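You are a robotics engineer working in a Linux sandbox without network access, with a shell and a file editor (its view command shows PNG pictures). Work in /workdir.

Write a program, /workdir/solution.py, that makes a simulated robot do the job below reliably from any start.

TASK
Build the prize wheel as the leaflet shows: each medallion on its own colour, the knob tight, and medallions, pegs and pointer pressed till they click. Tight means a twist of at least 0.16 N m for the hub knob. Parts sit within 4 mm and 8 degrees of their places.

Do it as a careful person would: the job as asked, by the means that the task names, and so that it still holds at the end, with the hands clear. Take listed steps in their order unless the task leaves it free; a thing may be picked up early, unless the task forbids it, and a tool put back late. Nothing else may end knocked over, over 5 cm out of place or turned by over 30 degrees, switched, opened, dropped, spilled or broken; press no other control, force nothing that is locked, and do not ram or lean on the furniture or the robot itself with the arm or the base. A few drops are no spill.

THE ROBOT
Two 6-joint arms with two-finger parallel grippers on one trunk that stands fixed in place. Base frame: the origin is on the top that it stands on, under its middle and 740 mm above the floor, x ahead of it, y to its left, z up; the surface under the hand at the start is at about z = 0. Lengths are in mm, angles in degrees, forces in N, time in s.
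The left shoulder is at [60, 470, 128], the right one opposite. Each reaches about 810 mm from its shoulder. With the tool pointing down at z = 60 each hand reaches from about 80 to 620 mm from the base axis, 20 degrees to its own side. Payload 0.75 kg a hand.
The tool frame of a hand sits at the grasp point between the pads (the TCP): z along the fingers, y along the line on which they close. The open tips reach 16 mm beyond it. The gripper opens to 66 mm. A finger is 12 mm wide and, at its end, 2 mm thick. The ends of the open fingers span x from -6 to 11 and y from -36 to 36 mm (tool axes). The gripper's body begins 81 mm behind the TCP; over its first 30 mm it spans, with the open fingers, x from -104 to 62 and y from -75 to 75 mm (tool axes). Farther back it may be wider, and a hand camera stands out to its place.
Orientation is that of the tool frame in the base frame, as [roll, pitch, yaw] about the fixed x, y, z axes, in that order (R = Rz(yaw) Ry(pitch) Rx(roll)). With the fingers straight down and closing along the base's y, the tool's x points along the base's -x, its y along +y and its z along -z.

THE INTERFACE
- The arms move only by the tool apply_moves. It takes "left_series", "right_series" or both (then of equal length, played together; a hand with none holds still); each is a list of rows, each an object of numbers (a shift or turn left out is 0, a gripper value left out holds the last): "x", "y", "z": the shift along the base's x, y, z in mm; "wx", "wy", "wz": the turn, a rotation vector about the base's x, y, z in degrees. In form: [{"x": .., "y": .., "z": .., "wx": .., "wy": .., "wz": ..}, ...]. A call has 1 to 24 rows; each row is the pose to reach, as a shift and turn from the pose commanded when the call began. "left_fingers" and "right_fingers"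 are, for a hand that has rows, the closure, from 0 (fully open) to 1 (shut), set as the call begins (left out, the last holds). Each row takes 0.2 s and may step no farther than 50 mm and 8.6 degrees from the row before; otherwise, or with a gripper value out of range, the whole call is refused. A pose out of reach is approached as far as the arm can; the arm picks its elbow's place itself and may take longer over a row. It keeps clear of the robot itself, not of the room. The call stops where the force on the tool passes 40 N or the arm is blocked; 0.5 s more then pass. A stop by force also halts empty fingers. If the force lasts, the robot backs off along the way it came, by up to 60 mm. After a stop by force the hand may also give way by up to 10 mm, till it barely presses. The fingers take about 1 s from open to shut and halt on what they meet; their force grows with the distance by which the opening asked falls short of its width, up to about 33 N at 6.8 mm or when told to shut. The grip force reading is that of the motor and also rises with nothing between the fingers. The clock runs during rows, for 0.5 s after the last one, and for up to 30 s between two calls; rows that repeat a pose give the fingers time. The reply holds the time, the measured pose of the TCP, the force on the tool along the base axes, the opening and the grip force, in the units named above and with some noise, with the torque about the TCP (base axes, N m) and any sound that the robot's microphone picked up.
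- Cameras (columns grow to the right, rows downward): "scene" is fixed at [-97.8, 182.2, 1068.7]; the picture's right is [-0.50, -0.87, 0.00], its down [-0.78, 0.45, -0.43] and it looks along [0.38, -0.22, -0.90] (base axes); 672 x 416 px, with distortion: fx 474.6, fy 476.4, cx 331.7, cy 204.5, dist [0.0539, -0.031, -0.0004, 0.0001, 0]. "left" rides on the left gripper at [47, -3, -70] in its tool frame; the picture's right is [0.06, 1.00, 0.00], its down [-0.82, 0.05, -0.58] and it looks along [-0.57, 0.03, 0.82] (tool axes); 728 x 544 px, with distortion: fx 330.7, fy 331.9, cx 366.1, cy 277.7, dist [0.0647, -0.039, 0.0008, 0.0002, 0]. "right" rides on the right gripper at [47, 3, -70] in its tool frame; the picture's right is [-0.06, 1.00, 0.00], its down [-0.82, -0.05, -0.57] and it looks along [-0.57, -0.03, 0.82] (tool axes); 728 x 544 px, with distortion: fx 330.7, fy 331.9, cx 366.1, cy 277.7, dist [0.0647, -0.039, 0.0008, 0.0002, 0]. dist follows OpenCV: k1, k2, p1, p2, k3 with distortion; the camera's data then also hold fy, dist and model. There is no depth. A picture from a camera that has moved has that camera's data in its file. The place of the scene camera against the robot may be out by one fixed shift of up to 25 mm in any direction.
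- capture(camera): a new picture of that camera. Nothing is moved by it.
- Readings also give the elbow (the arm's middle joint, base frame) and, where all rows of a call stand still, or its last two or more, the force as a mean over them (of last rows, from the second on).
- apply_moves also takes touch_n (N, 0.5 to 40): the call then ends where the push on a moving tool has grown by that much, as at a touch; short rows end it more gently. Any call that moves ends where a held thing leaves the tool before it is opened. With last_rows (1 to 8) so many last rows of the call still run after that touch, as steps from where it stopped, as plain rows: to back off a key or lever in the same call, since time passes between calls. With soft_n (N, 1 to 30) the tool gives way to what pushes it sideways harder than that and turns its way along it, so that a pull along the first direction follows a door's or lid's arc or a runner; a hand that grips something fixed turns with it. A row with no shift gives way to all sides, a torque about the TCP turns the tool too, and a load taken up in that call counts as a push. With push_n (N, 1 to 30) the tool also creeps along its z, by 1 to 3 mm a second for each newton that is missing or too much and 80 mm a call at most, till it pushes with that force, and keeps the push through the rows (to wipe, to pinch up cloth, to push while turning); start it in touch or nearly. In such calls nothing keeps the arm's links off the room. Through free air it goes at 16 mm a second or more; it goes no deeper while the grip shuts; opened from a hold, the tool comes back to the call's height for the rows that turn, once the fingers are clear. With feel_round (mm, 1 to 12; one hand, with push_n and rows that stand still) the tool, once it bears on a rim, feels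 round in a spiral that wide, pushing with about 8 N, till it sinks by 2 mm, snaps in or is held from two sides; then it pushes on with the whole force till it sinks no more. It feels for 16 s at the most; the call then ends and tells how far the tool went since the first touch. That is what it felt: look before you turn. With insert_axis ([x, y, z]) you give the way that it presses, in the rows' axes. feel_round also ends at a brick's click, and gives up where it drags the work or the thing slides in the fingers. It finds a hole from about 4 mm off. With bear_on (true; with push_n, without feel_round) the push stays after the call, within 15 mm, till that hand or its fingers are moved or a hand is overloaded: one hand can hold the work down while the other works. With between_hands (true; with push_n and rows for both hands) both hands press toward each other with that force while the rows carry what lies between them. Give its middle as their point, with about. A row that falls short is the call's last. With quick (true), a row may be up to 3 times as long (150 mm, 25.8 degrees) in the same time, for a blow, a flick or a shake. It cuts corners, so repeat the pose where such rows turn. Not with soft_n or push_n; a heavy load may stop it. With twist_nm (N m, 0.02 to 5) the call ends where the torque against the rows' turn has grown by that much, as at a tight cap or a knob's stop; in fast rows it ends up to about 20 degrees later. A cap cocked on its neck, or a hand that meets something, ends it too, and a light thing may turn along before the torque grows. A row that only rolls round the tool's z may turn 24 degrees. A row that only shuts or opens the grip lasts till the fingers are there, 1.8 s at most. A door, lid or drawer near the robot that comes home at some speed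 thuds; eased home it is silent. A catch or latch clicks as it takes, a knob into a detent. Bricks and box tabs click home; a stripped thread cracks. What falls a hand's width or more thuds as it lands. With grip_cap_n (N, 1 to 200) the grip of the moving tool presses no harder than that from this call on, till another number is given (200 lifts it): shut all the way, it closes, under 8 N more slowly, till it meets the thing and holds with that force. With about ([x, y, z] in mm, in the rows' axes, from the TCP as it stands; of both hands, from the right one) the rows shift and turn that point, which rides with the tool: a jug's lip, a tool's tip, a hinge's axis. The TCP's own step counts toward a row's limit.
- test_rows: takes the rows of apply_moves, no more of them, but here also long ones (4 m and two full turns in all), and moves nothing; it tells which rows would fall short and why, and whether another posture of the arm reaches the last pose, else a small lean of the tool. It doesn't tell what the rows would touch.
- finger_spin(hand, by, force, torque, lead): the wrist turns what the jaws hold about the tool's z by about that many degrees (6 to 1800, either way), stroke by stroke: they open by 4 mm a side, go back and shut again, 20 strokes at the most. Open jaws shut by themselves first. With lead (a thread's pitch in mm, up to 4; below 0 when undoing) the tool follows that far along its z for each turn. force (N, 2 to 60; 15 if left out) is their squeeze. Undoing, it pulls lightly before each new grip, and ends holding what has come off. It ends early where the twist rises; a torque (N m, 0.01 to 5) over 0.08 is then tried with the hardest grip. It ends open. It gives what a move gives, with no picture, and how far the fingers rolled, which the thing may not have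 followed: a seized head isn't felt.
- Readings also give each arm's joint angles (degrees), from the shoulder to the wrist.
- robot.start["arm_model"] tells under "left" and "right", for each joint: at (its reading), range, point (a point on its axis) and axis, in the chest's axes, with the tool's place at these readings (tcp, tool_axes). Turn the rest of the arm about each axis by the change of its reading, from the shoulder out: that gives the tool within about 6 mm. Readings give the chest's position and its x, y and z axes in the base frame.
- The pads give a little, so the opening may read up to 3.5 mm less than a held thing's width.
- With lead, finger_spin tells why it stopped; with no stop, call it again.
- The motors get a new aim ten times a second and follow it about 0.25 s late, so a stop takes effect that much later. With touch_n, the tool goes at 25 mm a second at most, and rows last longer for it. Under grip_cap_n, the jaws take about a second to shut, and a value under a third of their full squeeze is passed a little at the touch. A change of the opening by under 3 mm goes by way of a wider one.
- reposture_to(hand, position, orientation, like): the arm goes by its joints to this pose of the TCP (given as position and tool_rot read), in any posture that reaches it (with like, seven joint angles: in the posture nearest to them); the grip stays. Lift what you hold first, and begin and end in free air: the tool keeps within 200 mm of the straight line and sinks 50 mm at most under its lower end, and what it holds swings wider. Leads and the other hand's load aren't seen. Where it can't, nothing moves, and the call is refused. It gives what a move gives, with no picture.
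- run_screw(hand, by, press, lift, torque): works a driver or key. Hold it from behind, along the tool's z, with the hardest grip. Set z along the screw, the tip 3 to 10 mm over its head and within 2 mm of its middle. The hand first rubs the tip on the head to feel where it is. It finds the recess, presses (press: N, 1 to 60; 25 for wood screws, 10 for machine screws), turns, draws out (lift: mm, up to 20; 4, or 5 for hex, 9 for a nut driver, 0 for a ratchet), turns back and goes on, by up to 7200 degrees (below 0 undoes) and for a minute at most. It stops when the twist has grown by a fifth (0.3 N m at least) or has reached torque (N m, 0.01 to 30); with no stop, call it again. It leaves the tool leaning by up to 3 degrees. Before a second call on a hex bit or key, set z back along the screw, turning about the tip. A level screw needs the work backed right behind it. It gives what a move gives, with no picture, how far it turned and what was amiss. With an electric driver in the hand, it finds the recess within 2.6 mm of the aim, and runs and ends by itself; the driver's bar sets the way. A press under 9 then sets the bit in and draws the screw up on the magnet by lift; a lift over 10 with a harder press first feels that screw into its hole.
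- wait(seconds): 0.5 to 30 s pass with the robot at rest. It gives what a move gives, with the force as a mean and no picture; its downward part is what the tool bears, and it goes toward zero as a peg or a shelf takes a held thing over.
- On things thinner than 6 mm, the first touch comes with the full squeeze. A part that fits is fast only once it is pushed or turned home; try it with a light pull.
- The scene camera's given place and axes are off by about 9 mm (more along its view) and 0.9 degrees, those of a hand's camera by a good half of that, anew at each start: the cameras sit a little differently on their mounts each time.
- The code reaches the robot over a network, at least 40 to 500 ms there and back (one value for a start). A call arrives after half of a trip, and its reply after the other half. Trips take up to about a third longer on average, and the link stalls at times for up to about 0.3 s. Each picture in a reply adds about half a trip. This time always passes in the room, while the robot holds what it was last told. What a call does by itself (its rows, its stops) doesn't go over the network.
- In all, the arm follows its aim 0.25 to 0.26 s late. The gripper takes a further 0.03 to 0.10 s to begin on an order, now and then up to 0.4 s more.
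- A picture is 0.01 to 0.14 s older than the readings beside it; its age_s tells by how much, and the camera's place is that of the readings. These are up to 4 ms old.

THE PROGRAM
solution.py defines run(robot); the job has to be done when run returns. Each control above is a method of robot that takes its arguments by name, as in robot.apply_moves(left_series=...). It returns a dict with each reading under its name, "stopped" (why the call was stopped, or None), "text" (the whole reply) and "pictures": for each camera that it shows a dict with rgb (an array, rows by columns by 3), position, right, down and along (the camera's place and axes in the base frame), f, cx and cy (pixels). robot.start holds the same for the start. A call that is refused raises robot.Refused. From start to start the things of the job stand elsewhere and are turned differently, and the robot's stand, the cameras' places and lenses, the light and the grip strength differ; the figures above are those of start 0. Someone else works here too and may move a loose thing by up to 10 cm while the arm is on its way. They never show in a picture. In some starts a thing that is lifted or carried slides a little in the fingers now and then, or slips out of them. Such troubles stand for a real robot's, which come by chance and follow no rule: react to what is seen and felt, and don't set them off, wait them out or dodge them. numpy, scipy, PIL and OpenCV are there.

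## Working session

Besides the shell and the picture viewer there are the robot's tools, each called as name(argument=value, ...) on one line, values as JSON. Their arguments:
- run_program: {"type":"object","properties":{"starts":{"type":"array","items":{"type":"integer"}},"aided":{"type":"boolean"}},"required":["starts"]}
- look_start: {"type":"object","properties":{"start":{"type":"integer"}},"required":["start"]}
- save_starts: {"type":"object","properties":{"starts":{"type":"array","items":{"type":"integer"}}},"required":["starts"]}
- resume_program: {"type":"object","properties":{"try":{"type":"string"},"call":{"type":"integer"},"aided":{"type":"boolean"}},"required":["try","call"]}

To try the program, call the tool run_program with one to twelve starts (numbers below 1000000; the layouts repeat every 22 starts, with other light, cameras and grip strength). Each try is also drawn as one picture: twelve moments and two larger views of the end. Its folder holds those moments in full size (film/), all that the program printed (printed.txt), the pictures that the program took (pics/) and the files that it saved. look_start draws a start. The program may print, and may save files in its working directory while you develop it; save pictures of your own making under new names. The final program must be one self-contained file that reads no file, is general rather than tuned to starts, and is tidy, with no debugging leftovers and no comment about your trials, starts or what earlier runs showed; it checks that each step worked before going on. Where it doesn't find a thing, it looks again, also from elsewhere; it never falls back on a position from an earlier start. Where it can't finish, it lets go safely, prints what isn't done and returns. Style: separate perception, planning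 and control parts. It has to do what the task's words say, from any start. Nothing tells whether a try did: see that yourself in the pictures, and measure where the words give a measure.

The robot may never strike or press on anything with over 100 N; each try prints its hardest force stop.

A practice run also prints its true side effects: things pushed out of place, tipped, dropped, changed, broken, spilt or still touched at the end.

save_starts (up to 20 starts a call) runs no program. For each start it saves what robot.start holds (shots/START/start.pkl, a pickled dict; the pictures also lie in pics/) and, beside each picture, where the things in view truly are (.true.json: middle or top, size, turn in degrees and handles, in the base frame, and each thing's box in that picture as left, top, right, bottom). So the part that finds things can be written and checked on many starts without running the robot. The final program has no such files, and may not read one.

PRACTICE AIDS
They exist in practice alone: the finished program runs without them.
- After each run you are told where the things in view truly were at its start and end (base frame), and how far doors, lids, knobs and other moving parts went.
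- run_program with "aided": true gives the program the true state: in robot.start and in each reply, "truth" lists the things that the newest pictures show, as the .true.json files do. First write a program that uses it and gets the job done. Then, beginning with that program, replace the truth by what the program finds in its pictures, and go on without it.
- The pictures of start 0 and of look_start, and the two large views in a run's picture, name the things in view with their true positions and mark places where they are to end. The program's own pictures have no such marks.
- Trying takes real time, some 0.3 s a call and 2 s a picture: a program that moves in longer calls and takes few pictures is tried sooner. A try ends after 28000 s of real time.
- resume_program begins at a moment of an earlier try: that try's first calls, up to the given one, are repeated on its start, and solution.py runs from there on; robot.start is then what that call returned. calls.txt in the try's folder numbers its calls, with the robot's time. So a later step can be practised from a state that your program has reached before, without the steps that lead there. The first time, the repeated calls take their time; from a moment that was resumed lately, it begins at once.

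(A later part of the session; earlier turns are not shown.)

```bash
cd /workdir && cat src/f_bench.py src/h_control.py
```

```text
# =============================================================================================
# Perception, fourth part: what is known about the bench and about the part in the hand.
# =============================================================================================

class Setback(Exception):
    """A step did not go as planned."""


class Space:
    """The table and the obstacles on it, given as pairs of a frame and its blocks."""

    def __init__(self, groups):
        rows = [(inverse(frame @ block.frame @ pose(UP * block.height / 2))[:3],
                 (block.half_x, block.half_y, block.height / 2), block.corner)
                for frame, blocks in groups for block in blocks]
        self.frames, self.halves, self.corners = map(np.float32, zip(*rows))

    def distance(self, points, stretch=1):
        """From each point to the nearest obstacle, negative inside, with heights stretched."""
        beyond = np.abs(self.frames[..., :3] @ np.float32(points).T + self.frames[..., 3:])
        x, y, z = (beyond - self.halves[..., None]).transpose(1, 0, 2)
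        corner = self.corners[:, None]
        aside = self.joined(x + corner, y + corner) - corner
        return np.minimum(self.joined(aside, z * stretch).min(0), points[:, 2] * stretch)

    @staticmethod
    def joined(a, b):
        return np.where(np.minimum(a, b) > 0, np.sqrt(a * a + b * b), np.maximum(a, b))

    def clearance(self, tool, body, stretch=1):
        """The least distance to a body on the tool, given as rows of point and radius."""
        return np.min(self.distance(carry(tool, body[:, :3]), stretch) - body[:, 3])


@dataclass(eq=False)
class Seat:
    """The place of a part on its holder, the base or the wheel."""
    kind: Kind
    holder: Thing
    place: np.ndarray
    entry: float  # how far above its place the part begins to fit closely
    guides: list  # shapes on the holder, with their places, that show where the seat is
    lead: float = 0.0  # how far a thinner tip stands out above the entry
    lean: float = 20.0  # the hand's best lean
    clicks: bool = False
    filled: bool = False

    @property
    def frame(self):
        return self.holder.frame @ self.place

    def expected(self):
        turn = 3 if isinstance(self.holder.shape, Wheel) else 1
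        return Estimate(self.holder.frame, variances(3, 3, 1.5, .5, .5, turn)).at(self.place)

    def sighted(self, view, estimate):
        """An estimate of the seat with what a picture adds; its share is 0 if that is nothing.

        A piece of the base's outline can mislead, so a surprise there needs a guide's support."""
        holder = replace(estimate, share=0).loosened(view.pose, WOBBLE).at(inverse(self.place))
        fit = recognise(view, self.holder.shape, holder.frame, holder.covariance)
        if fit:
            found, supported = self.guided(view, holder.updated(fit))
            surprise = length(gap(found.frame, estimate.frame)[:3])
            if supported or surprise < 3 or isinstance(self.holder.shape, Wheel):
                return found
        return self.guided(view, holder)[0]

    def guided(self, view, holder):
        """The seat's estimate from its holder's and from the guides, and whether any was seen."""
        supported = False
        for shape, place in self.guides:
            guide = holder.at(place).loosened(holder.frame @ place, .5, .5, .3, .1, .1, .1)
            if in_sight(view, shape, guide.frame) > 60:
                guide = guide.refined(view, shape, 10)
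                trace("guide", shape, view, guide, holder.at(place))  # DEV
                if guide.share > .35:
                    holder, supported = guide.at(inverse(place)), True
        return holder.at(self.place), supported


class Bench:
    """The large things, the loose parts, and the seats in the leaflet's steps."""

    def __init__(self, things, shoulders):
        self.base, self.tray, self.wheel, self.wheel_tray, self.leaflet = self.large = things
        self.shoulders, self.candidates, self.refuted = shoulders, [self.wheel], []
        self.robot = [drum((0, 0, 0), 48, 130), drum((0, 0, 0), 35, 600)]
        for foot in shoulders * [1, 1, 0]:
            self.robot += [drum(foot, 108, 22), drum(foot, 72, 160)]
        self.unseen = [Block(np.eye(4), 900, 900, SPACER.height)]  # till the parts are found
        axle, sockets = (AXLE, AXLE_AT), [pose(top - 8 * UP) for top in WHEEL.sockets]
        self.steps = [
            [Seat(BEARING, self.base, AXLE_AT, 42, [axle], lead=10)],
            [Seat(WHEEL, self.base, shifted(AXLE_AT, 12 * UP), 30, [(BEARING, AXLE_AT), axle],
                  lead=10, lean=0)],
            [Seat(KNOB, self.wheel, pose(33 * UP), 7, [], lean=0)],
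            [Seat(kind, self.wheel, pose(top - 7 * UP), 7, [], clicks=True)
             for kind, top in zip(MEDALLIONS, WHEEL.rings)],
            [Seat(PEG, self.wheel, place, 8, [(SOCKET, place)], clicks=True) for place in sockets],
            [Seat(SPACER, self.base, POST_AT, 68, [(POST, POST_AT)], lead=1)],
            [Seat(POINTER, self.base, POST_AT @ level(58 * UP, 180), 10, [(SPACER, POST_AT)],
                  lead=1, lean=10, clicks=True)]]
        self.seats = sum(self.steps, [])

    @property
    def mounted(self):
        return self.steps[1][0].filled

    @property
    def due(self):
        """The empty seats of the first step that has any."""
        return next(filter(None, ([seat for seat in step if not seat.filled] for step in self.steps)), [])

    @property
    def handles(self):
        """The fitted medallions, by which the wheel can be turned."""
        return [seat for seat in self.seats if seat.filled and seat.kind in MEDALLIONS]

    @property
    def parts(self):
        """Of each kind, the likeliest candidates: as many as are still to be fitted."""
        wanted = [seat.kind for seat in self.seats if not seat.filled]
        ranked = sorted(self.candidates, key=lambda part: -part.score)
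        return [part for kind in dict.fromkeys(wanted)
                for part in [part for part in ranked if part.shape is kind][:wanted.count(kind)]]

    @property
    def scatter(self):
        """The area about the parts tray and the base, in which the parts are looked for first."""
        return Area(self.tray.frame[:3, 3] + [-10, 80, 0], 290, 390)

    def space(self, without=()):
        things = [thing for thing in dict.fromkeys(self.large + self.parts) if thing not in without]
        return Space([(np.eye(4), self.robot + self.unseen)]
                     + [(thing.frame, thing.shape.blocks) for thing in things]
                     + [(seat.frame, seat.kind.blocks) for seat in self.seats
                        if seat.filled and seat.kind is not WHEEL])

    def floor(self, points):
        """The points moved up or down to the surface on which a part would rest there."""
        heights = np.zeros(len(points))
        for plate in (self.tray, self.wheel_tray, self.base):
            local = np.abs(carry(inverse(plate.frame), points))
            heights[np.all(local[:, :2] < plate.shape.size[:2], 1)] = plate.shape.floor
        if self.mounted:
            hub = self.wheel.frame[:3, 3]
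            heights[length((points - hub)[:, :2]) < WHEEL.RADIUS] = hub[2] + 8
        return np.c_[points[:, :2], heights]

    def move(self, thing, frame):
        """Notes where a large thing lies; the base and the wheel on it move together."""
        frame = level([*frame[:2, 3], thing.frame[2, 3]], heading(frame[:, 0]))
        if self.mounted and thing is self.base:
            self.wheel.frame = frame @ inverse(thing.frame) @ self.wheel.frame
        if self.mounted and thing is self.wheel:
            self.base.frame = shifted(self.base.frame, gap(frame, thing.frame)[:3])
        thing.frame = frame

    def review(self, view, held=None):
        """Follows the large things in the scene camera's picture. Tells if one was moved."""
        moved = False
        for thing in self.large:
            near, far = (recognise(view, thing.shape, thing.frame, variances(way, way, 1, .1, .1, turn))
                         for way, turn in ((2, 1), (50, 90 if thing is self.wheel else 15)))
            fit = far if far and (not near or far.matched > 1.2 * near.matched) else near
            if fit and thing is not held:
                change = gap(fit.frame, thing.frame)
                if length(change[:2]) + abs(change[5]) > 7:
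                    moved = True
                    self.move(thing, fit.frame)
        return moved

    def fill(self, seat, part):
        seat.filled = True
        self.candidates.remove(part)
        self.reshape_wheel()

    def empty(self, seat):
        seat.filled = False
        self.candidates.append(Thing(seat.kind, seat.frame))
        self.reshape_wheel()

    def reshape_wheel(self):
        fitted = [(carry(seat.place, UP * seat.kind.height), seat.kind.radius + 1)
                  for seat in self.seats if seat.filled and seat.holder is self.wheel]
        self.wheel.shape = Wheel(fitted) if fitted else WHEEL

    def take_stock(self, views, area):
        """Puts what the pictures show in an area in place of the candidates there."""
        wanted, self.unseen = {seat.kind for seat in self.seats if not seat.filled}, []
        space = self.space([part for part in self.candidates if part is not self.wheel])
        cells = area.cells(4)
        cells = self.floor(cells.reshape(-1, 3)).reshape(cells.shape)
        found = list(detect(views, [kind for kind in KINDS if kind in wanted], cells, space))
        for part, other in itertools.product(found, self.refuted):
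            if part.shape is other.shape and length(offset(part.frame, other.frame)[:5]) < 20:
                part.score *= .75
        for part in self.candidates:
            shown = sum(visible(view, part.middle[None], space)[0] for view in views)
            if part is self.wheel or shown < 2 or not area.holds(part.middle):
                found.append(part)
        self.candidates = distinct(found, [Thing(seat.kind, seat.frame) for seat in self.seats if seat.filled])


@dataclass
class Area:
    """A rectangle of the table."""
    middle: np.ndarray
    half_x: float
    half_y: float

    def cells(self, pitch):
        xs, ys = (np.arange(-half, half + 1, pitch) for half in (self.half_x, self.half_y))
        return (grid(xs, ys) + [*self.middle[:2], 0]).reshape(len(xs), len(ys), 3)

    def holds(self, point):
        return np.all(np.abs(point - self.middle)[:2] + 10 < (self.half_x, self.half_y))


def examined(view, part):
    """A close look at a part that should rest as it was seen before: its estimate, or None."""
    if part.shape is WHEEL:
        guess = Estimate(part.frame, variances(4, 4, 2, .7, .7, 4))
        fit = recognise(view, WHEEL, guess.frame, guess.covariance)
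        return fit and guess.updated(fit)
    lying = abs(part.frame[2, 2]) < .9
    turns = range(-20, 21, 10) if lying or part.shape is POINTER else [0]
    score, frame = max((locate([view], part.shape, turned(part.frame, UP * turn, part.middle), 10)
                        for turn in turns), key=lambda option: option[0])
    tilt = 7 if lying else 1
    guess = Estimate(frame, np.eye(6) / 100).loosened(
        pose(carry(frame, UP * part.shape.height / 2)), 1.5, 1.5, 1.2, tilt, tilt, 7)
    estimate = guess.refined(view, part.shape, 10)
    trace("examined", part, view, score, estimate)  # DEV
    return estimate if score > .35 and score + estimate.share > .85 else None


class Hold:
    """How a part sits in the fingers: its pose in the tool frame."""

    SEATED = (.8, .3, .8, .7, 3, 2)
    SLIPPED = (3.5, .3, 3.5, 1, 10, 5)

    def __init__(self, part, grasp, frame):
        self.part, self.grasp, self.arm = part, grasp, grasp.arm
        axis, pinched = frame[:3, 2], carry(frame, UP * part.shape.pinch)
        clamped = turned(frame, swing(axis, axis * [1, 0, 1]), pinched)
        self.guess = self.frame = shifted(clamped, pinched * [0, -1, 0])

    @property
    def firm(self):
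        return self.arm.holds(self.part.shape)

    @property
    def key(self):
        """The key of the grasp, changed if the part has swivelled far between the fingers."""
        side, pitch, spin = self.grasp.key
        actual = heading(self.frame[[2, 0], 2] * -1)
        return side, round(actual, -1) if abs(wrap(actual - pitch)) > 16 else pitch, spin

    @property
    def load(self):
        corners = carry(self.frame, self.part.shape.corners[::3])
        return np.c_[corners, np.zeros(len(corners))]

    def bringing(self, tool, target):
        """The pose near `tool` in which the hand has the part at a target."""
        return brought(tool, tool @ self.frame, target, self.part.shape)

    def sight(self, view):
        """Measures the part in a picture, then hides it there."""
        tool, kind = self.arm.tool, self.part.shape
        guess, pinch = Estimate(tool @ self.guess, np.eye(6) / 100), tool @ pose(GRIP)
        seated, slipped = (guess.loosened(pinch, doubt).refined(view, kind, count)
                           for doubt, count in ((self.SEATED, 4), (self.SLIPPED, 16)))
        for angle in (20, -20, 40, -40, 60, -60) if seated.share < .65 and kind is not WHEEL else ():
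            guess.frame = turned(tool @ self.guess, tool[:3, 1] * angle, pinch[:3, 3])
            slipped = max(slipped, guess.loosened(pinch, self.SLIPPED).refined(view, kind, 8),
                          key=lambda estimate: estimate.share)
        trace("hold", self, view, seated, slipped)  # DEV
        self.frame = inverse(tool) @ seated.frame
        if slipped.share > seated.share + .1:
            self.guess = self.frame = inverse(tool) @ slipped.frame
        eye = carry(inverse(tool @ self.frame), view.eye)
        for corners, _ in kind.solids:
            outline = silhouette(corners, eye, unit(corners.mean(0) - eye), 40)[0]
            view.hide(carry(tool @ self.frame, outline), 2)


# =============================================================================================
# Control, first part: moving one arm.
# =============================================================================================

class Arm:
    """One arm, moved in true (calibrated) coordinates, with its sag and friction allowed for."""

    STIFFNESS = 2900  # of the shoulder, in N mm for each degree
    SHOULDER, SPIN = np.eye(6)[[1, 5]]

    def __init__(self, robot, side):
        self.robot, self.side = robot, side
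        self.linkage = Linkage(robot.start["arm_model"][side], robot.start["chest position"])
        self.rest = REST + [np.sign(self.linkage.shoulder[1]) * 15, 0, 0, 0, 0, 0]
        self.clicks = self.shakes = 0
        self.take(robot.start)
        camera = View(robot.start["pictures"][side]).pose
        self.rig = HandRig(self.linkage, inverse(self.linkage.tool(self.readings)) @ camera)
        self.command = self.balance

    def take(self, reply):
        axes = Rotation.from_euler("xyz", reply[self.side + "_tool_rot"], degrees=True).as_matrix()
        angles = np.array(reply[self.side + "_joint angles"])[Linkage.MOVING] * self.linkage.signs
        self.readings = self.linkage.sharpen(angles, pose(reply[self.side + "_position"], axes))
        self.opening, self.torque = reply[self.side + "_opening"], reply[self.side + "_torque"][2]
        for line in reply["text"].splitlines():
            if line.startswith("heard"):  # a part snaps home, and pops as it comes loose again
                self.clicks += line.count("snap") - line.count("pop")

    @property
    def joints(self):
        return self.readings + self.rig.error(self.readings)

    @property
    def balance(self):
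        """The command under which the arm would stay as it is and push on nothing."""
        return self.rig.order(self.joints)

    @property
    def tool(self):
        return self.linkage.tool(self.joints)

    @property
    def tip(self):
        return carry(self.tool, GRIP)

    @property
    def parked(self):
        return np.abs(self.joints - self.rest).max() < 10

    @property
    def reach(self):
        return length((self.tip - self.linkage.shoulder)[:2])

    def holds(self, kind):
        return -4.5 < self.opening - 2 * kind.radius < .6

    def friction(self, joints):
        """The degrees by which each joint trails; the shoulder's grow with its load."""
        reach = length((self.linkage.tool(joints)[:3, 3] - self.linkage.shoulder)[:2])
        return np.array([.22, max(reach, 280) / 680, .48, .19, .15, .4])

    def posture(self, tool):
        joints = self.linkage.solve(tool)
        if joints is None:
            raise Setback(f"the {self.side} arm does not reach")
        return joints

    def play(self, orders, opening=None, **options):
        """One call of the robot, through commanded joint angles. Returns why it stopped, if so."""
        origin, rows = self.linkage.tool(self.command), [np.zeros(6)]
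        for order in orders:
            row = gap(self.linkage.tool(order), origin)
            if length(row[3:] - rows[-1][3:]) > 180:
                row[3:] -= 360 * unit(row[3:])
            rows.append(row)
        options[self.side + "_series"] = [dict(zip(("x", "y", "z", "wx", "wy", "wz"), row.tolist()))
                                          for row in rows[1:]]
        if opening is not None:
            options[self.side + "_fingers"] = float(np.clip(1 - opening / WIDE_OPEN, 0, 1))
        reply = self.robot.apply_moves(**options)
        self.take(reply)
        self.command = self.balance if reply["stopped"] else orders[-1]
        trace("play", self)  # DEV
        if reply["stopped"] and not ("twist_nm" in options and "torque" in reply["stopped"]):
            raise Setback(reply["stopped"])
        return reply["stopped"]

    def follow(self, path, **options):
        """Runs through true joint angles, each led by its friction. Tells if it got to the end."""
        orders, lead, last, self.shakes = [self.command], np.zeros(6), self.joints, 0
        for joints in path:
            lead, last = np.clip(lead + (joints - last) / .04, -1, 1), joints
            order = self.rig.order(joints) + self.friction(joints) * lead
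            orders += joint_line(self.linkage, orders[-1], order, 48, 8.2)
        for first in range(1, len(orders), 24):
            if self.play(orders[first:first + 24], **options):
                return False
            lag = gap(self.linkage.tool(self.command), self.linkage.tool(self.balance))
            if length(lag[:3]) > 35:
                self.command = self.balance
                raise Setback(f"the {self.side} arm was held up")
        trace("follow", self, last)  # DEV
        return True

    def shake(self, order):
        """Commands joint angles with a fading tremor, which frees the joints from their friction."""
        tremor = np.outer([-2.2, 2, -1.8, 1.55, -1.3, 1.1, 0], self.friction(order) * [1, 1, -1, 1, -1, 1])
        self.play(joint_line(self.linkage, self.command, order, 12, 3) + list(order + tremor))

    def settle(self, goal, tolerance=np.inf, point=GRIP):
        """Brings a point of the tool to rest within a tolerance of where it is in a nearby pose."""
        joints, mended = self.posture(goal), np.zeros(6)
        for attempt in range(8):
            self.shake(self.rig.order(joints))
            miss = length((carry(self.tool, point) - carry(goal, point)) * [1, 1, .3])
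            trace("settle", carry(self.tool, point) - carry(goal, point))  # DEV
            if attempt > 2 and miss > 3.5:
                self.command = self.command - mended
                raise Setback(f"the {self.side} hand does not get to its place")
            self.shakes += 1
            mending = (self.joints - joints) / min(self.shakes + .6, 5)
            self.command, mended = self.command + mending, mended + mending
            if miss < tolerance * (1 + attempt / 6):
                break

    def travel(self, goal, space, load=np.zeros((0, 4)), **options):
        body = np.vstack([hand_body(round(options.get("opening", self.opening))), load])
        self.follow(route(self.linkage, self.joints, goal, space, body), **options)

    def glide(self, goal, stride=15.0, **options):
        """Moves the tool straight to a pose."""
        self.follow([self.posture(tool) for tool in line(self.tool, goal, stride)], **options)

    def rise(self, height, **options):
        """Moves the tool straight up, as far as the arm reaches."""
        path = map(self.linkage.solve, line(self.tool, lifted(self.linkage, self.tool, height), 12))
        self.follow([joints for joints in path if joints is not None], **options)

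    def over(self, goal, height):
        """The pose, so high over a goal, from which `sink` leads to it."""
        reach = length((carry(goal, GRIP) - self.linkage.shoulder)[:2])
        return self.linkage.tool(self.posture(goal) - self.SHOULDER * np.degrees(height / reach))

    def sink(self, depth, force, free=0.0):
        """Moves the hand down (or up) till it has gone so far, pushes so hard, or something clicks.

        Only the shoulder moves, so friction holds the other joints true. The first `free` mm are
        known to be clear. Returns the way that is left."""
        reach, friction = self.reach, self.friction(self.joints)[1]
        way, aim, clicks = np.sign(depth), self.tip[2] - depth, self.clicks
        for _ in range(16):
            left = way * (self.tip[2] - aim)
            push = way * (self.command - self.balance)[1] - friction
            spare = .2 + force * reach / self.STIFFNESS - max(push, 0)
            trace("sink", left, push * self.STIFFNESS / reach)  # DEV
            if left < .8 or spare < .1 or self.clicks > clicks:
                break
            stride = min(np.degrees(left / reach), np.degrees(free / reach) + min(spare, .6))
            turn, free = way * (max(-push, 0) + max(stride, .15)) * self.SHOULDER, 0
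            self.play([self.command + turn * share for share in (.33, .66, 1, 1)])
        return left

    def grip(self):
        self.play([self.command], opening=0)
        self.play([self.command] * 2)

    def relax(self):
        """Ceases to push."""
        self.play(joint_line(self.linkage, self.command, self.balance, 12, 3))

    def release(self, opening):
        self.relax()
        self.play([self.command] * 4, opening=opening)

    def spin(self, angle):
        """Turns the hand clockwise about its own axis."""
        turns = np.linspace(0, angle, int(abs(angle) / 20) + 2)[1:, None]
        self.play(list(self.command + turns * self.SPIN))

    def look(self):
        view = View(self.robot.capture(camera=self.side)["pictures"][self.side])
        view.rig, view.joints = self.rig, self.readings
        view.pose = self.rig.camera(self.readings)
        trace("look", self, view)  # DEV
        return view

    def mask(self, view):
        for outline in Fingers(self.opening).sides:
            view.hide(carry(self.tool, outline), 3)
        return view
```

```bash
cd /workdir && cat src/g_planning.py
```

```text
# =============================================================================================
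# Planning, first part: paths and viewpoints.
# =============================================================================================

FINGER_BALLS = 144  # the first rows of `hand_body`


@lru_cache
def hand_body(opening):
    """Balls that stand for the fingers, the gripper with its cameras, and the wrist."""
    balls = []
    for back in (0, 4, 9, 15, 22, 30, 40, 52, 68):
        half, inner = 5 + .366 * min(back, 60), opening / 2 + .1 * back
        outer = opening / 2 + 2 + .455 * min(back, 60)
        section = [(x * half, inner) for x in (-1, -.5, 0, .5, 1)]
        section += [(x * (5 + .2 * back), outer) for x in (-1, 0, 1)]
        balls += [(PAD + x, y * side, TIP - back, back / 20) for x, y in section for side in (1, -1)]
    balls += [(*p, 7) for p in grid((-35, -10, 15), np.linspace(-72, 72, 7), -84)]
    balls += [(*p, 7) for p in grid((38, 59), np.linspace(-72, 72, 7), -84)]
    balls += [(*p, 7) for p in grid((-101, -70), (-25, 0, 25), -84)]
    balls += [(*p, 7) for p in grid((-101, 59), (-40, 0, 40), -125)]
    return np.array(balls + [(47, 0, -72, 14), (0, 0, -150, 45), (0, 0, -200, 50)])


def line(start, goal, stride, turn=5.0):
    """Evenly spaced poses on the straight way from one pose to another."""
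    way = gap(goal, start)
    count = int(np.ceil(max(length(way[:3]) / stride, length(way[3:]) / turn, 1)))
    return [pose(start[:3, 3] + way[:3] * share, rot(way[3:] * share) @ start[:3, :3])
            for share in np.arange(1, count + 1) / count]


def joint_line(linkage, start, goal, stride=42.0, turn=7.0):
    speeds = np.array([linkage.jacobian(joints) @ (goal - start)
                       for joints in np.linspace(start, goal, 3)])
    count = max(length(speeds[:, :3]).max() / stride, length(speeds[:, 3:]).max() / turn,
                np.abs(goal - start).max() / (1.7 * turn), 1)
    return list(np.linspace(start, goal, int(np.ceil(count)) + 1)[1:])


def raised(linkage, joints, height):
    """The joints with the tool at least so high, drawn back where the arm is too short."""
    tool = linkage.tool(joints)
    rise = max(height - tool[2, 3], 0)
    upright = linkage.solve(shifted(tool, UP * rise), 4)
    if upright is not None and np.abs(upright - joints).max() < 45:
        return upright
    return joints - np.array([0, 1, .3, 0, 0, 0]) * rise / 11


def route(linkage, start, goal, space, body):
    """A path of joint angles that passes over the obstacles, no higher than it must."""
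    def through(stops, *pace):
        return [joints for a, b in zip(stops, stops[1:]) if np.abs(a - b).max() > 1e-3
                for joints in joint_line(linkage, a, b, *pace)] or [goal]

    def spare(joints):
        tool = linkage.tool(joints)
        wanted = min(22, *(room - 2 + .2 * length(tool[:3, 3] - end) for end, room in ends))
        return space.clearance(tool, body) - wanted

    ends = [(tool[:3, 3], space.clearance(tool, body)) for tool in map(linkage.tool, (start, goal))]
    options = []
    for height in (0, 80, 110, 150, 200, 260):
        stops = [start, raised(linkage, start, height), raised(linkage, goal, height), goal]
        folded = np.r_[(start[0] + goal[0]) / 2, REST[1:5], (start[5] + goal[5]) / 2]
        for stops in [stops] + [stops[:2] + [folded] + stops[2:]] * (height > 150):
            options.append((min(map(spare, through(stops, 18))), through(stops)))
            if options[-1][0] >= 0:
                return options[-1][1]
    return max(options, key=lambda option: option[0])[1]


def shortfall(value, wanted, scale):
    return (max(wanted - value, 0) / scale) ** 2


def excess(value, limit, scale):
    return shortfall(limit, value, scale)


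def leeway(linkage, tool):
    """How far a commanded pose is from those that the robot refuses as too near its own foot."""
    balls = np.array([(x, y * side, z, radius) for side in (1, -1) for x, y, z, radius in (
        (3, 20, 5, 16), (0, 23, -49, 36), (0, 45, -114, 48), (50, 0, -80, 18), (-80, 0, -105, 30))])
    centres = carry(tool, balls[:, :3]) - linkage.shoulder
    aside, up = length(centres[:, :2]), centres[:, 2]
    return np.min(np.minimum(np.hypot(aside - 50, up + 71) - 64, np.hypot(aside, up) - 50) - balls[:, 3])


def strain(rig, tool):
    """How awkward a pose is: forearm rolled, hand spun far, wrist or elbow nearly straight, the
    arm far out or close to the trunk, or the hand close to the arm's foot."""
    linkage = rig.linkage
    joints = linkage.solve(tool, 6)
    if joints is None or joints[4] < 12:
        return np.inf
    reach = length((tool[:3, 3] - linkage.shoulder)[:2])
    ahead, aside, _ = -linkage.shoulder @ rot([0, 0, joints[0]])
    cost = ((joints[3] / 120) ** 2 + (joints[5] / 350) ** 2 + shortfall(joints[4], 30, 20)
            + shortfall(joints[2], 45, 30) + excess(reach, 570, 150)
            + shortfall(np.hypot(aside, max(ahead - reach - 50, 0)), 150, 30))
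    if reach < 260:
        cost += shortfall(leeway(linkage, linkage.tool(rig.order(joints))), 10, 5)
    return cost


def lifted(linkage, tool, height):
    """A pose so much higher, and drawn away from the arm's foot if that is near. It lies in the
    plane between the fingers, so that these neither hide nor brush what stays behind."""
    outward = (tool[:3, 3] - linkage.shoulder) * [1, 1, 0]
    shift = UP * height + unit(outward) * np.clip(165 - length(outward), 0, abs(height) / 2)
    return shifted(tool, shift - tool[:3, 1] * (shift @ tool[:3, 1]))


def vantages(rig, targets, space, distances, count, seed):
    """Random postures, well clear of everything, from which the camera sees some target."""
    chance, body, found = np.random.default_rng(seed), hand_body(WIDE_OPEN), []
    sight = rig.mount[:3, :3] @ unit(np.array([0, -.38, 1]))
    for target in chance.choice(targets, 8 * count):
        yaw = heading(target - rig.linkage.shoulder)
        axes = (hand_axes(yaw, chance.uniform(-22, 28)) @ rot([chance.normal(0, 8), 0, 0])
                @ rot([0, 0, chance.normal(0, 45)]))
        reach = rig.mount[:3, 3] + sight * chance.uniform(*distances)
        tool = pose(target - axes @ reach, axes)
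        wrist = carry(tool, [0, 0, -rig.linkage.hand]) - rig.linkage.shoulder
        if length(wrist[:2]) > 160 and strain(rig, tool) < .35 and space.clearance(tool, body) > 45:
            found.append(rig.linkage.solve(tool))
        if len(found) == count:
            break
    return found


def in_picture(camera, points):
    """Which points a hand camera at this pose has in view, past its open fingers."""
    x, y, depth = carry(inverse(camera), points).T
    x, y = np.abs(x) / np.maximum(depth, 1), y / np.maximum(depth, 1)
    return (y > -.68) & (y < .45) & np.where(y < -.3, x < .9, x < .3 + .25 * y)


def cover(rig, cells, space, seed):
    """Few postures whose pictures show each cell of the table twice, from near and apart."""
    postures = vantages(rig, cells, space, (200, 290), 250, seed)
    cameras = [rig.linkage.tool(joints) @ rig.mount for joints in postures]
    sights = np.array([camera[:3, 3] - cells for camera in cameras]).reshape(-1, len(cells), 3)
    useful = (length(sights) < 350) & (unit(sights)[..., 2] > .55)
    useful &= np.array([in_picture(camera, cells) for camera in cameras], bool).reshape(useful.shape)
    needed, chosen = np.full(len(cells), 2), []
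    while postures and np.max(useful @ needed) > len(cells) / 60:
        best = np.argmax(useful @ needed)
        chosen.append(postures[best])
        needed = np.maximum(needed - useful[best], 0)
        useful &= ~(useful[best] & (np.sum(unit(sights) * unit(sights[best]), -1) > .96))
    return chosen


def tour(start, postures):
    """The postures in an order that keeps the ways short."""
    left = list(postures)
    while left:
        start = left.pop(int(np.argmin([length(joints - start) for joints in left])))
        yield start


# =============================================================================================
# Planning, second part: grasps, and the way of a part to its seat.
# =============================================================================================

HOVER = 45  # how far above a grasp the hand first looks at the part
STANDOFF = 7  # how far above a seat's entry a part is lined up
STROKE = 300  # degrees that the hand turns the knob at a time
FORK = 42  # the opening with which the fingers pass over a medallion


@dataclass
class Grasp:
    """A pose of a hand at a part. Grasps with the same key hold the part alike."""
    cost: float
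    arm: object
    key: tuple
    tool: np.ndarray
    opening: float


def brought(tool, frame, target, kind):
    """Where a tool goes when its part goes from a frame to a target; round parts aren't spun."""
    if kind is POINTER:
        return target @ inverse(frame) @ tool
    tilted = turned(tool, swing(frame[:3, 2], target[:3, 2]), frame[:3, 3])
    return shifted(tilted, target[:3, 3] - frame[:3, 3])


def lookout(tool, seat):
    """The pose from which the camera sees a seat past the part that `tool` would set in it."""
    above = shifted(tool, UP * (seat.entry + seat.lead + STANDOFF))
    return above @ pose((seat.kind.radius + 12) * np.array([-.5, 0, -1.3]))


def lowest(tool, opening):
    return carry(tool, hand_body(round(opening))[:16, :3])[:, 2].min()


def crowding(tool, kind, space):
    """The cost of the neighbours' nearness to a hand at a part, and the opening that suits."""
    options, room = [], space.clearance(tool, hand_body(round(2 * kind.radius)), 4)
    for spare in (7, 13, 22):
        opening = round(min(2 * kind.radius + spare, WIDE_OPEN))
        room = min(room, space.clearance(tool, hand_body(opening)[:FINGER_BALLS], 4))
        options.append((shortfall(spare, 22, 25) + shortfall(room, 6, 4), opening))
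    return min(options)


class Stop:
    """A pose in which a part rests or is seated, with the best grasp of each key there."""

    ATTITUDES = [(pitch, spin, hand_axes(spin, pitch))
                 for pitch in range(-180, 180, 10) for spin in range(0, 360, 15)]

    def __init__(self, planner, frame, seat=None):
        self.frame, self.seat, self.grasps = frame, seat, {}
        self.onward = 0 if seat else np.inf
        kind = planner.kind
        for cost, arm, key, tool in sorted(self.reachable(planner), key=lambda option: option[0]):
            limit = self.grasps[key].cost if key in self.grasps else planner.limit
            if cost < limit:
                above = lookout(tool, seat) if seat else lifted(arm.linkage, tool, HOVER)
                crowded, opening = crowding(tool, kind, planner.space)
                cost += crowded + strain(arm.rig, above) / 2
                if cost < limit:
                    self.grasps[key] = Grasp(cost, arm, key, tool, opening)

    def reachable(self, planner):
        kind, seat = planner.kind, self.seat
        floor = carry(self.frame, kind.corners)[:, 2].min()
        for pitch, spin, axes in self.ATTITUDES:
            _, roll, steepness = -self.frame[2, :3] @ axes
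            if steepness < .6 or abs(roll) > .52 or seat and kind is KNOB and pitch:
                continue
            tool = self.frame @ pose(UP * kind.pinch, axes) @ pose(-GRIP)
            tool = shifted(tool, UP * max(floor + 1.5 - lowest(tool, 2 * kind.radius + 7), 0))
            cost = 3 * roll ** 2 + 1.5 * (1 - steepness)
            if seat:
                cost = ((pitch - seat.lean) / 45) ** 2 + excess(abs(pitch), 30, 6)
            if kind is POINTER:
                cost += (wrap(spin - 180) / 400) ** 2
            for arm in planner.arms:
                total = cost + strain(arm.rig, tool) / 2 + planner.whim(arm, pitch, spin)
                if total < np.inf and seat and kind is KNOB:
                    total += shortfall(-arm.linkage.solve(tool)[5], 140, 60)
                yield total, arm, (arm.side, pitch, spin * (kind is POINTER)), tool


@dataclass
class Leg:
    """One carry of a part: how it is taken, and how and where it is set down."""
    cost: float
    take: Grasp = None
    give: Grasp = None
    stop: Stop = None


class Planner:
    """Finds a part's way to a seat. Where no one grasp suits both ends, the part is set down
    between, to be grasped anew or by the other hand. After setbacks it tries other grasps."""

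    def __init__(self, bench, arms, part, seats, hold, setbacks):
        self.bench, self.arms, self.part, self.seats = bench, arms, part, seats
        self.kind, self.space = part.shape, bench.space([part])
        self.whims = np.random.default_rng(setbacks).uniform(0, .25 * min(setbacks, 6), (2, 60))
        self.limit = 6 + 4 * setbacks  # the cost of a grasp that is too awkward to try
        self.start = {hold.key: hold.grasp} if hold else Stop(self, part.frame).grasps
        self.detour = (2 if self.kind is PEG else 1.3) - (.7 * setbacks if hold else 0)

    def whim(self, arm, pitch, spin):
        return self.whims[self.arms.index(arm), [pitch // 10 + 18, spin // 15 + 36]].sum()

    @staticmethod
    def cheapest(grasps, stops):
        legs = (Leg(take.cost + stop.grasps[key].cost + stop.onward, take, stop.grasps[key], stop)
                for stop in stops for key, take in grasps.items() if key in stop.grasps)
        return min(legs, key=lambda leg: leg.cost, default=Leg(np.inf))

    def goals(self):
        """The seats as stops, each with the turn of the wheel that it needs first."""
        wheel = self.bench.wheel
        present = wheel.frame
        goals = {Stop(self, seat.frame, seat): 0 for seat in self.seats}
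        if self.bench.handles and self.seats[0].holder is wheel:
            for shoulder in self.bench.shoulders:
                facing = heading(carry(inverse(present), shoulder))
                turn, seat = min(((wrap(facing - heading(seat.place[:, 3])), seat) for seat in self.seats),
                                 key=lambda option: abs(option[0]))
                wheel.frame = present @ level((0, 0, 0), turn)
                self.space = self.bench.space([self.part])
                stop = Stop(self, seat.frame, seat)
                goals[stop], stop.onward = turn, .4
        wheel.frame = present
        self.space = self.bench.space([self.part])
        return goals

    def spots(self):
        """Free and level spots: one handy for each arm, and two for both."""
        spots = self.bench.floor(grid(range(110, 500, 15), range(-450, 260, 15)))
        spots = spots[(spots[:, 2] < 5) | (spots[:, 2] < 25) & (self.kind is not PEG)]
        room = np.zeros(len(spots))
        for radius in range(0, 65, 5):
            free = room == radius
            ring = (spots[free, None] + spokes(16) * radius + 4 * UP).reshape(-1, 3)
            even = np.abs(self.space.distance(ring) - 4) < 1 + 99 * (radius > self.kind.radius + 12)
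            room[free] += 5 * even.reshape(-1, 16).all(1)
        cramped = np.maximum(self.kind.radius + 40 - room, 0) ** 2 / 2
        reaches = length((spots[:, None] - self.bench.shoulders)[..., :2]).T
        aims = [*np.abs(reaches - 430), *(np.max(reaches.T + bias, 1) for bias in ((40, 0), (0, 40)))]
        return spots[sorted({np.argmin(aim + cramped) for aim in aims})]

    def stages(self):
        if self.kind is WHEEL:  # there is room for it only where it was taken
            return [Stop(self, self.part.frame)]
        poses = [(yaw, 0) for yaw in range(0, 360, 45 if self.kind is POINTER else 360)]
        if min((abs(pitch) for _, pitch, _ in self.start), default=0) > 30:
            poses += [(yaw, 90) for yaw in range(0, 360, 30)]
        return [Stop(self, resting(self.kind, spot, *attitude))
                for spot in self.spots() for attitude in poses]

    def next_leg(self):
        """The first carry of the cheapest way, and the turn of the wheel that it needs first."""
        goals = self.goals()
        leg = self.cheapest(self.start, goals)
        if leg.cost > self.detour + .2:
            stages = self.stages()
            for stage in stages * 3:
                stage.onward = max(self.detour, .1) + self.cheapest(stage.grasps, [*goals, *stages]).cost
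            leg = self.cheapest(self.start, stages if self.detour < 0 else [*goals, *stages])
        if leg.cost == np.inf:
            raise Setback(f"no hand can take the {self.kind.name} to its seat")
        return leg, goals.get(leg.stop, 0)

    def refuge(self):
        """The carry that sets the held part down on a free spot."""
        stages = self.stages()
        for stage in stages:
            stage.onward = 0
        leg = self.cheapest(self.start, stages)
        if leg.cost == np.inf:
            raise Setback(f"there is no room to set the {self.kind.name} down")
        return leg


def easiest(options, purpose):
    """The rest of the option that begins with the least cost."""
    cost, *rest = min(options, key=lambda option: option[0], default=[np.inf])
    if cost == np.inf:
        raise Setback(f"no hand can {purpose}")
    return rest


def wrench(arms, seat):
    """An arm, and the pose in which it holds the fitted knob with a whole stroke before it."""
    options = []
    for arm in arms:
        yaw = heading(seat.frame[:3, 3] - arm.linkage.shoulder) + STROKE / 2
        tool = pose(carry(seat.frame, UP * (KNOB.pinch + 1)), hand_axes(yaw)) @ pose(-GRIP)
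        options.append((strain(arm.rig, shifted(tool, 25 * UP)), arm, tool))
    return easiest(options, "turn the knob")


def thumb(space, arms, seat):
    """An arm, and the pose in which its shut fingers rest on the middle of a fitted part."""
    options, top = [], carry(seat.frame, UP * seat.kind.height)
    for arm, lean in itertools.product(arms, range(0, 50, 10)):
        axes = hand_axes(heading(top - arm.linkage.shoulder), lean)
        tool = pose(top, axes) @ pose([-PAD - min(lean, 4), 0, -TIP])
        room = space.clearance(shifted(tool, 6 * UP), hand_body(0))
        cost = strain(arm.rig, shifted(tool, UP * HOVER)) + (lean / 45) ** 2 + shortfall(room, 5, 2)
        options.append((cost, arm, tool))
    return easiest(options, f"press on the {seat.kind.name}")


def fork(bench, arms, turn):
    """An arm, a medallion's seat, and the pose in the wheel's frame in which the open fingers
    straddle that medallion and can lead it through a turn."""
    options = []
    for arm, seat, spin, lean in itertools.product(arms, bench.handles, (0, 180), (0, 20)):
        axes = hand_axes(heading(seat.place[:, 3]) + spin, lean)
        place = seat.place @ pose(18 * UP, axes) @ pose(-GRIP)
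        tools = [bench.wheel.frame @ level(UP * rise, angle) @ place
                 for rise in (0, HOVER) for angle in np.linspace(0, turn + 8 * np.sign(turn), 9)]
        cost = max(strain(arm.rig, tool) for tool in tools)
        if cost < 3 and np.ptp([arm.linkage.solve(tool)[5] for tool in tools]) < 250:
            options.append((cost + .3 * (spin == 0), arm, seat, place))
    return easiest(options, "turn the wheel")
```

```bash
cd /workdir && sed -n 1,290p src/i_job.py
```

```text
# =============================================================================================
# Control, second part: the job.
# =============================================================================================

class Job:
    PATIENCE = 12  # setbacks that are borne for one part
    REFITS = 6  # how often a part may have to be fitted anew
    TIGHT = .28  # N m beyond the wrist's own friction; .16 are asked
    THREAD = 1.25  # mm that the knob sinks in one turn

    def __init__(self, robot):
        self.robot, self.seeds = robot, itertools.count()
        self.arms = [Arm(robot, "left"), Arm(robot, "right")]
        self.bench = self.scene = self.hold = None
        self.tight = False

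    # ----- Getting about -----

    def travel(self, arm, joints, **options):
        """Takes an arm to a posture, with the other one out of its way."""
        for other in self.arms:
            if other is not arm and joints is not arm.rest:
                self.park(other)
        if self.hold and self.hold.arm is arm:
            arm.travel(joints, self.bench.space([self.hold.part]), self.hold.load)
            self.check_hold()
        else:
            arm.travel(joints, self.bench.space(), **options)

    def park(self, *arms):
        for arm in arms:
            if not arm.parked:
                self.travel(arm, arm.rest)

    def reach(self, arm, tool, **options):
        self.travel(arm, arm.posture(tool), **options)
        arm.settle(tool)

    def check_hold(self, leg=None):
        if not self.hold.firm:
            raise Setback(f"the {self.hold.part.shape.name} is not in the hand")
        if leg and abs(wrap(self.hold.key[1] - leg.give.key[1])) > 15:
            raise Setback(f"the {self.hold.part.shape.name} has swivelled in the hand")

    # ----- Looking -----

    def look(self, arm):
        view = arm.look()
        if self.hold and self.hold.arm is arm:
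            self.check_hold()
            self.hold.sight(arm.mask(view) if self.hold.part.shape is WHEEL else view)
        return arm.mask(view)

    def overview(self):
        view = View(self.robot.capture(camera="scene")["pictures"]["scene"])
        view.rig = self.scene = self.scene or SceneRig(view)
        view.pose = self.scene.camera(None)
        trace("look", None, view)  # DEV
        return view

    def visit(self, arm, postures):
        """Pictures from each of the postures."""
        for joints in tour(arm.joints, postures):
            self.reach(arm, arm.linkage.tool(joints), opening=WIDE_OPEN)
            yield arm.look()

    def sweep(self, area, on_top):
        """Each arm with its pictures of its share of an area; of the base too if `on_top`."""
        space, cells = self.bench.space(), self.bench.floor(area.cells(25).reshape(-1, 3))
        cells = cells[(space.distance(cells + 75 * UP) > 15) & ((cells[:, 2] < 5) | on_top)] + 10 * UP
        nearer = np.argmin(length(cells[:, None] - self.bench.shoulders), 1)
        for index, arm in sorted(enumerate(self.arms), key=lambda pair: pair[1].parked):
            if np.mean(nearer == index) > .12:
                for view in self.visit(arm, cover(arm.rig, cells[nearer == index], space, next(self.seeds))):
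                    yield arm, view

    def orient(self):
        """Calibrates the cameras and arms on the large things, and finds the small parts."""
        def learn(arm, view):
            if arm not in seated and calibration.sight_fingers(view, arm.opening):
                seated.append(arm)
            views.append(arm.mask(view))
            for mark in sorted(marks, key=lambda mark: length(mark.frame[:3, 3] - view.eye)):
                if length(mark.frame[:3, 3] - view.eye) < 520:
                    calibration.sight(view, mark)
            for thing, mark in zip(bench.large, marks):
                bench.move(thing, mark.frame)

        calibration, seated, views, self.scene = Calibration(), [], [], None
        for arm in self.arms:
            arm.follow(joint_line(arm.linkage, arm.joints, arm.rest))
            arm.rig = calibration.add(HandRig(arm.linkage, arm.rig.given))
        before = self.overview()
        marks = calibration.begin(before)
        bench = self.bench = Bench([Thing(mark.shape, mark.guess) for mark in marks],
                                   np.array([arm.linkage.shoulder for arm in self.arms]))
        for arm, beside in zip(self.arms, (bench.wheel, bench.tray)):
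            for distances, count in (((340, 400), 1), ((200, 300), 3)):
                postures = [joints for thing in (beside, bench.base) for joints in vantages(
                    arm.rig, [thing.frame[:3, 3]], bench.space(), distances, count, next(self.seeds))]
                for view in self.visit(arm, postures):
                    learn(arm, view)
        for arm, view in self.sweep(bench.scatter, False):
            learn(arm, view)
        for view in [before, *views]:
            view.pose = view.rig.camera(view.joints)
        if bench.review(before) | self.review():
            raise Setback("something was moved during the calibration")
        bench.take_stock(views, bench.scatter)

    def review(self):
        """Checks from above that the large things lie where they did. Tells if one was moved."""
        self.park(*self.arms)
        return self.bench.review(self.overview(), self.hold and self.hold.part)

    def survey(self, area):
        self.bench.take_stock([arm.mask(view) for arm, view in self.sweep(area, True)], area)

    def find(self, seats):
        """The part to fit next, looked for ever more widely if none is known."""
        def rank(part):
            way = min(length(seat.frame[:3, 3] - part.middle) for seat in seats if seat.kind is part.shape)
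            return part.frame[2, 2] < .9, way

        for least, area in ((.55, self.bench.scatter), (.42, Area(np.array([280, 0, 0]), 360, 620)), (0, None)):
            parts = [part for part in self.bench.parts
                     if part.score > least and any(seat.kind is part.shape for seat in seats)]
            if parts:
                return min(parts, key=rank)
            if area:
                self.survey(area)
        raise Setback(f"no {seats[0].kind.name} is to be seen")

    def miss(self, part, spot):
        """Looks for a part that is not where it should be."""
        if part is self.bench.wheel:
            part.frame = level(self.bench.floor(spot[None])[0], heading(part.frame[:, 0]))
        else:
            self.bench.candidates.remove(part)
            self.bench.refuted += [part] * int(part.score < .65)
        if part.score > .5:
            self.review()
            if part is not self.bench.wheel:
                self.survey(Area(spot, 135, 135))

    # ----- Handling -----

    def pick(self, part, grasp):
        arm, kind = grasp.arm, part.shape
        self.reach(arm, lifted(arm.linkage, grasp.tool, HOVER), opening=grasp.opening)
        floor = carry(part.frame, kind.corners)[:, 2].min()
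        estimate, planned = examined(self.look(arm), part), replace(part)
        if not estimate:
            self.miss(part, part.middle)
            raise Setback(f"the {kind.name} is not where it was seen")
        for attempt in range(3):
            part.frame = estimate.frame
            goal = brought(grasp.tool, planned.frame, part.frame, kind)
            if length(part.middle - planned.middle) > 7 or length(gap(goal, grasp.tool)[3:]) > 14:
                raise Setback(f"the {kind.name} lies otherwise than it seemed to")
            standoff = max(5.5 - lowest(grasp.tool, grasp.opening) + floor, 0)
            poised = shifted(goal, UP * standoff)
            if attempt and length((arm.tip - carry(poised, GRIP)) * [1, 1, .5]) < 1.5:
                break
            if not attempt:
                arm.glide(shifted(poised, 2 * UP), 9)
            arm.settle(poised, 1)
            estimate = estimate.loosened(arm.tool, WOBBLE).refined(self.look(arm), kind)
            trace("closer", part, estimate)  # DEV
            if estimate.share < .15:
                raise Setback(f"the {kind.name} is not between the fingers")
        if arm.tip[2] > carry(goal, GRIP)[2] + 1:
            arm.sink(arm.tip[2] - carry(goal, GRIP)[2], 1.5, 3)
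        arm.grip()
        self.hold = Hold(part, grasp, inverse(arm.tool) @ estimate.frame)
        self.check_hold()
        arm.rise(HOVER)
        self.check_hold()

    def set_down(self, leg):
        """Sets the held part on a free spot."""
        hold, arm = self.hold, self.hold.arm
        self.reach(arm, shifted(leg.give.tool, UP * HOVER))
        self.look(arm)
        self.check_hold(leg)
        goal = hold.bringing(leg.give.tool, leg.stop.frame)
        arm.glide(arm.over(goal, STANDOFF + 2), 9)
        arm.settle(arm.over(goal, STANDOFF), 2)
        arm.sink(arm.tip[2] - carry(goal, GRIP)[2] + 2.5, 1, STANDOFF - 3)
        self.let_go(leg.give.opening)
        hold.part.frame = brought(hold.part.frame, hold.part.frame, leg.stop.frame, hold.part.shape)

    def let_go(self, opening):
        hold, arm = self.hold, self.hold.arm
        self.check_hold()
        hold.part.frame, self.hold = arm.tool @ hold.frame, None
        arm.release(opening)
        arm.rise(HOVER)

    def sight_seat(self, arm, seat, tolerance=15):
        """Looks at a seat, notes where its holder lies, and returns the seat's estimate."""
        expected = seat.expected()
        target = seat.sighted(self.look(arm), expected)
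        if not target.share:
            self.review()
            raise Setback(f"the seat of the {seat.kind.name} is not to be seen")
        self.bench.move(seat.holder, target.frame @ inverse(seat.place))
        if length(gap(target.frame, expected.frame)[:3]) > tolerance:
            raise Setback(f"the seat of the {seat.kind.name} has moved")
        return target

    def line_up(self, leg, target, bias):
        """Poises the held part over its seat. Returns the seat's estimate and the tool's pose
        with the part home."""
        seat, hold, arm = leg.stop.seat, self.hold, self.hold.arm
        for attempt in range(4):
            self.check_hold(leg)
            home = hold.bringing(leg.give.tool, shifted(target.frame, bias))
            poised = arm.over(shifted(home, UP * seat.entry), seat.lead + STANDOFF)
            way = carry(poised, hold.frame[:3, 3]) - carry(arm.tool, hold.frame[:3, 3])
            trace("line_up", hold, target, way)  # DEV
            if attempt == 3 or length(way * [1, 1, .2]) < 1 and length(gap(poised, arm.tool)[3:]) < 3:
                return target, home
            if length(way) > 6 or length(gap(poised, arm.tool)[3:]) > 3:
                arm.glide(shifted(poised, 3 * UP), 10)
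            arm.settle(poised, .75, hold.frame[:3, 3])
            target = seat.sighted(self.look(arm), target)

    def insert(self, leg, target):
        """Puts the held part in its seat."""
        seat, part, arm = leg.stop.seat, self.hold.part, self.hold.arm
        finish = self.press if seat.clicks else self.screw if seat.kind is KNOB else self.slide
        for attempt, aside in enumerate((0, 0, 1.3, -1.3)):
            target, home = self.line_up(leg, target, unit(arm.tool[:3, 0] * [1, 1, 0]) * aside)
            height = carry(home, GRIP)[2]
            if finish(arm, seat, home, arm.tip[2] - height - seat.entry, attempt):
                self.let_go(leg.give.opening)
                if finish == self.slide:
                    self.confirm(arm, part, target)
                return self.bench.fill(seat, part)
            arm.relax()
            arm.rise(height + seat.entry + seat.lead + STANDOFF + 10 - arm.tip[2])
            arm.settle(arm.tool)
            target = seat.sighted(self.look(arm), target.loosened(seat.holder.frame, 1.5, 1.5, .1, .1, .1, 2))
        raise Setback(f"the {seat.kind.name} does not go in")

    def press(self, arm, seat, home, air, attempt):
        """Presses a part into its seat. Tells if it clicked, or at least stands upright in there.
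        A peg would stand just as deep beside its socket, so it has to click."""
        clicks = arm.clicks
        left = arm.sink(air + seat.entry + 6, 6 + attempt, air - 2)
        if arm.clicks == clicks and left < 6 + seat.entry / 3 and seat.kind is PEG:
            arm.sink(max(left, 2), 12)
        if arm.clicks > clicks or left > 6 + seat.entry / 3 or seat.kind is PEG:
            return arm.clicks > clicks
        arm.relax()
        self.look(arm)
        return (arm.tool @ self.hold.frame)[2, 2] > .99

    @staticmethod
    def slide(arm, seat, home, air, attempt):
        """Starts a part gently on its pin and, if it goes on, lowers it all the way."""
        if arm.sink(air + 8, 3 + attempt, air - seat.lead - 2) > 3:
            return False
        arm.glide(shifted(home, 4 * UP), 5)
        arm.sink(max(arm.tip[2] - carry(home, GRIP)[2], 0) + 1.5, 2.5)
        return True

    def screw(self, arm, seat, home, air, attempt):
        """Starts the knob on its thread. Tells if it then holds against a light pull."""
        return (arm.sink(air + 5, 2.5, air - 2) > 1
                and self.stroke(arm, carry(arm.tool, self.hold.frame[:3, 3]))
                and arm.sink(-9, 2.5) > 3)

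    def stroke(self, arm, axis):
        """Turns the knob clockwise about its axis. Tells if it ran freely all the way."""
        tool, turns = arm.tool, np.linspace(0, STROKE / 2 - arm.joints[5], 47)[1:]
        path = [shifted(turned(tool, -UP * turn, axis), -UP * self.THREAD * turn / 360) for turn in turns]
        return arm.follow(map(arm.posture, path), twist_nm=.2)

    def confirm(self, arm, part, target):
        """Makes sure with a picture that a part lies on its seat."""
        turn = heading(part.frame[:, 0]) - heading(target.frame[:, 0])
        guess = target.at(level((0, 0, 0), turn)).loosened(target.frame, 2, 2, 2, 1, 1, 3)
        seen = guess.refined(self.look(arm), part.shape, 10)
        trace("confirm", part, seen, guess)  # DEV
        if seen.share < .25 or length(gap(seen.frame, guess.frame)[:3]) > 4.5:
            self.miss(part, part.middle)
```

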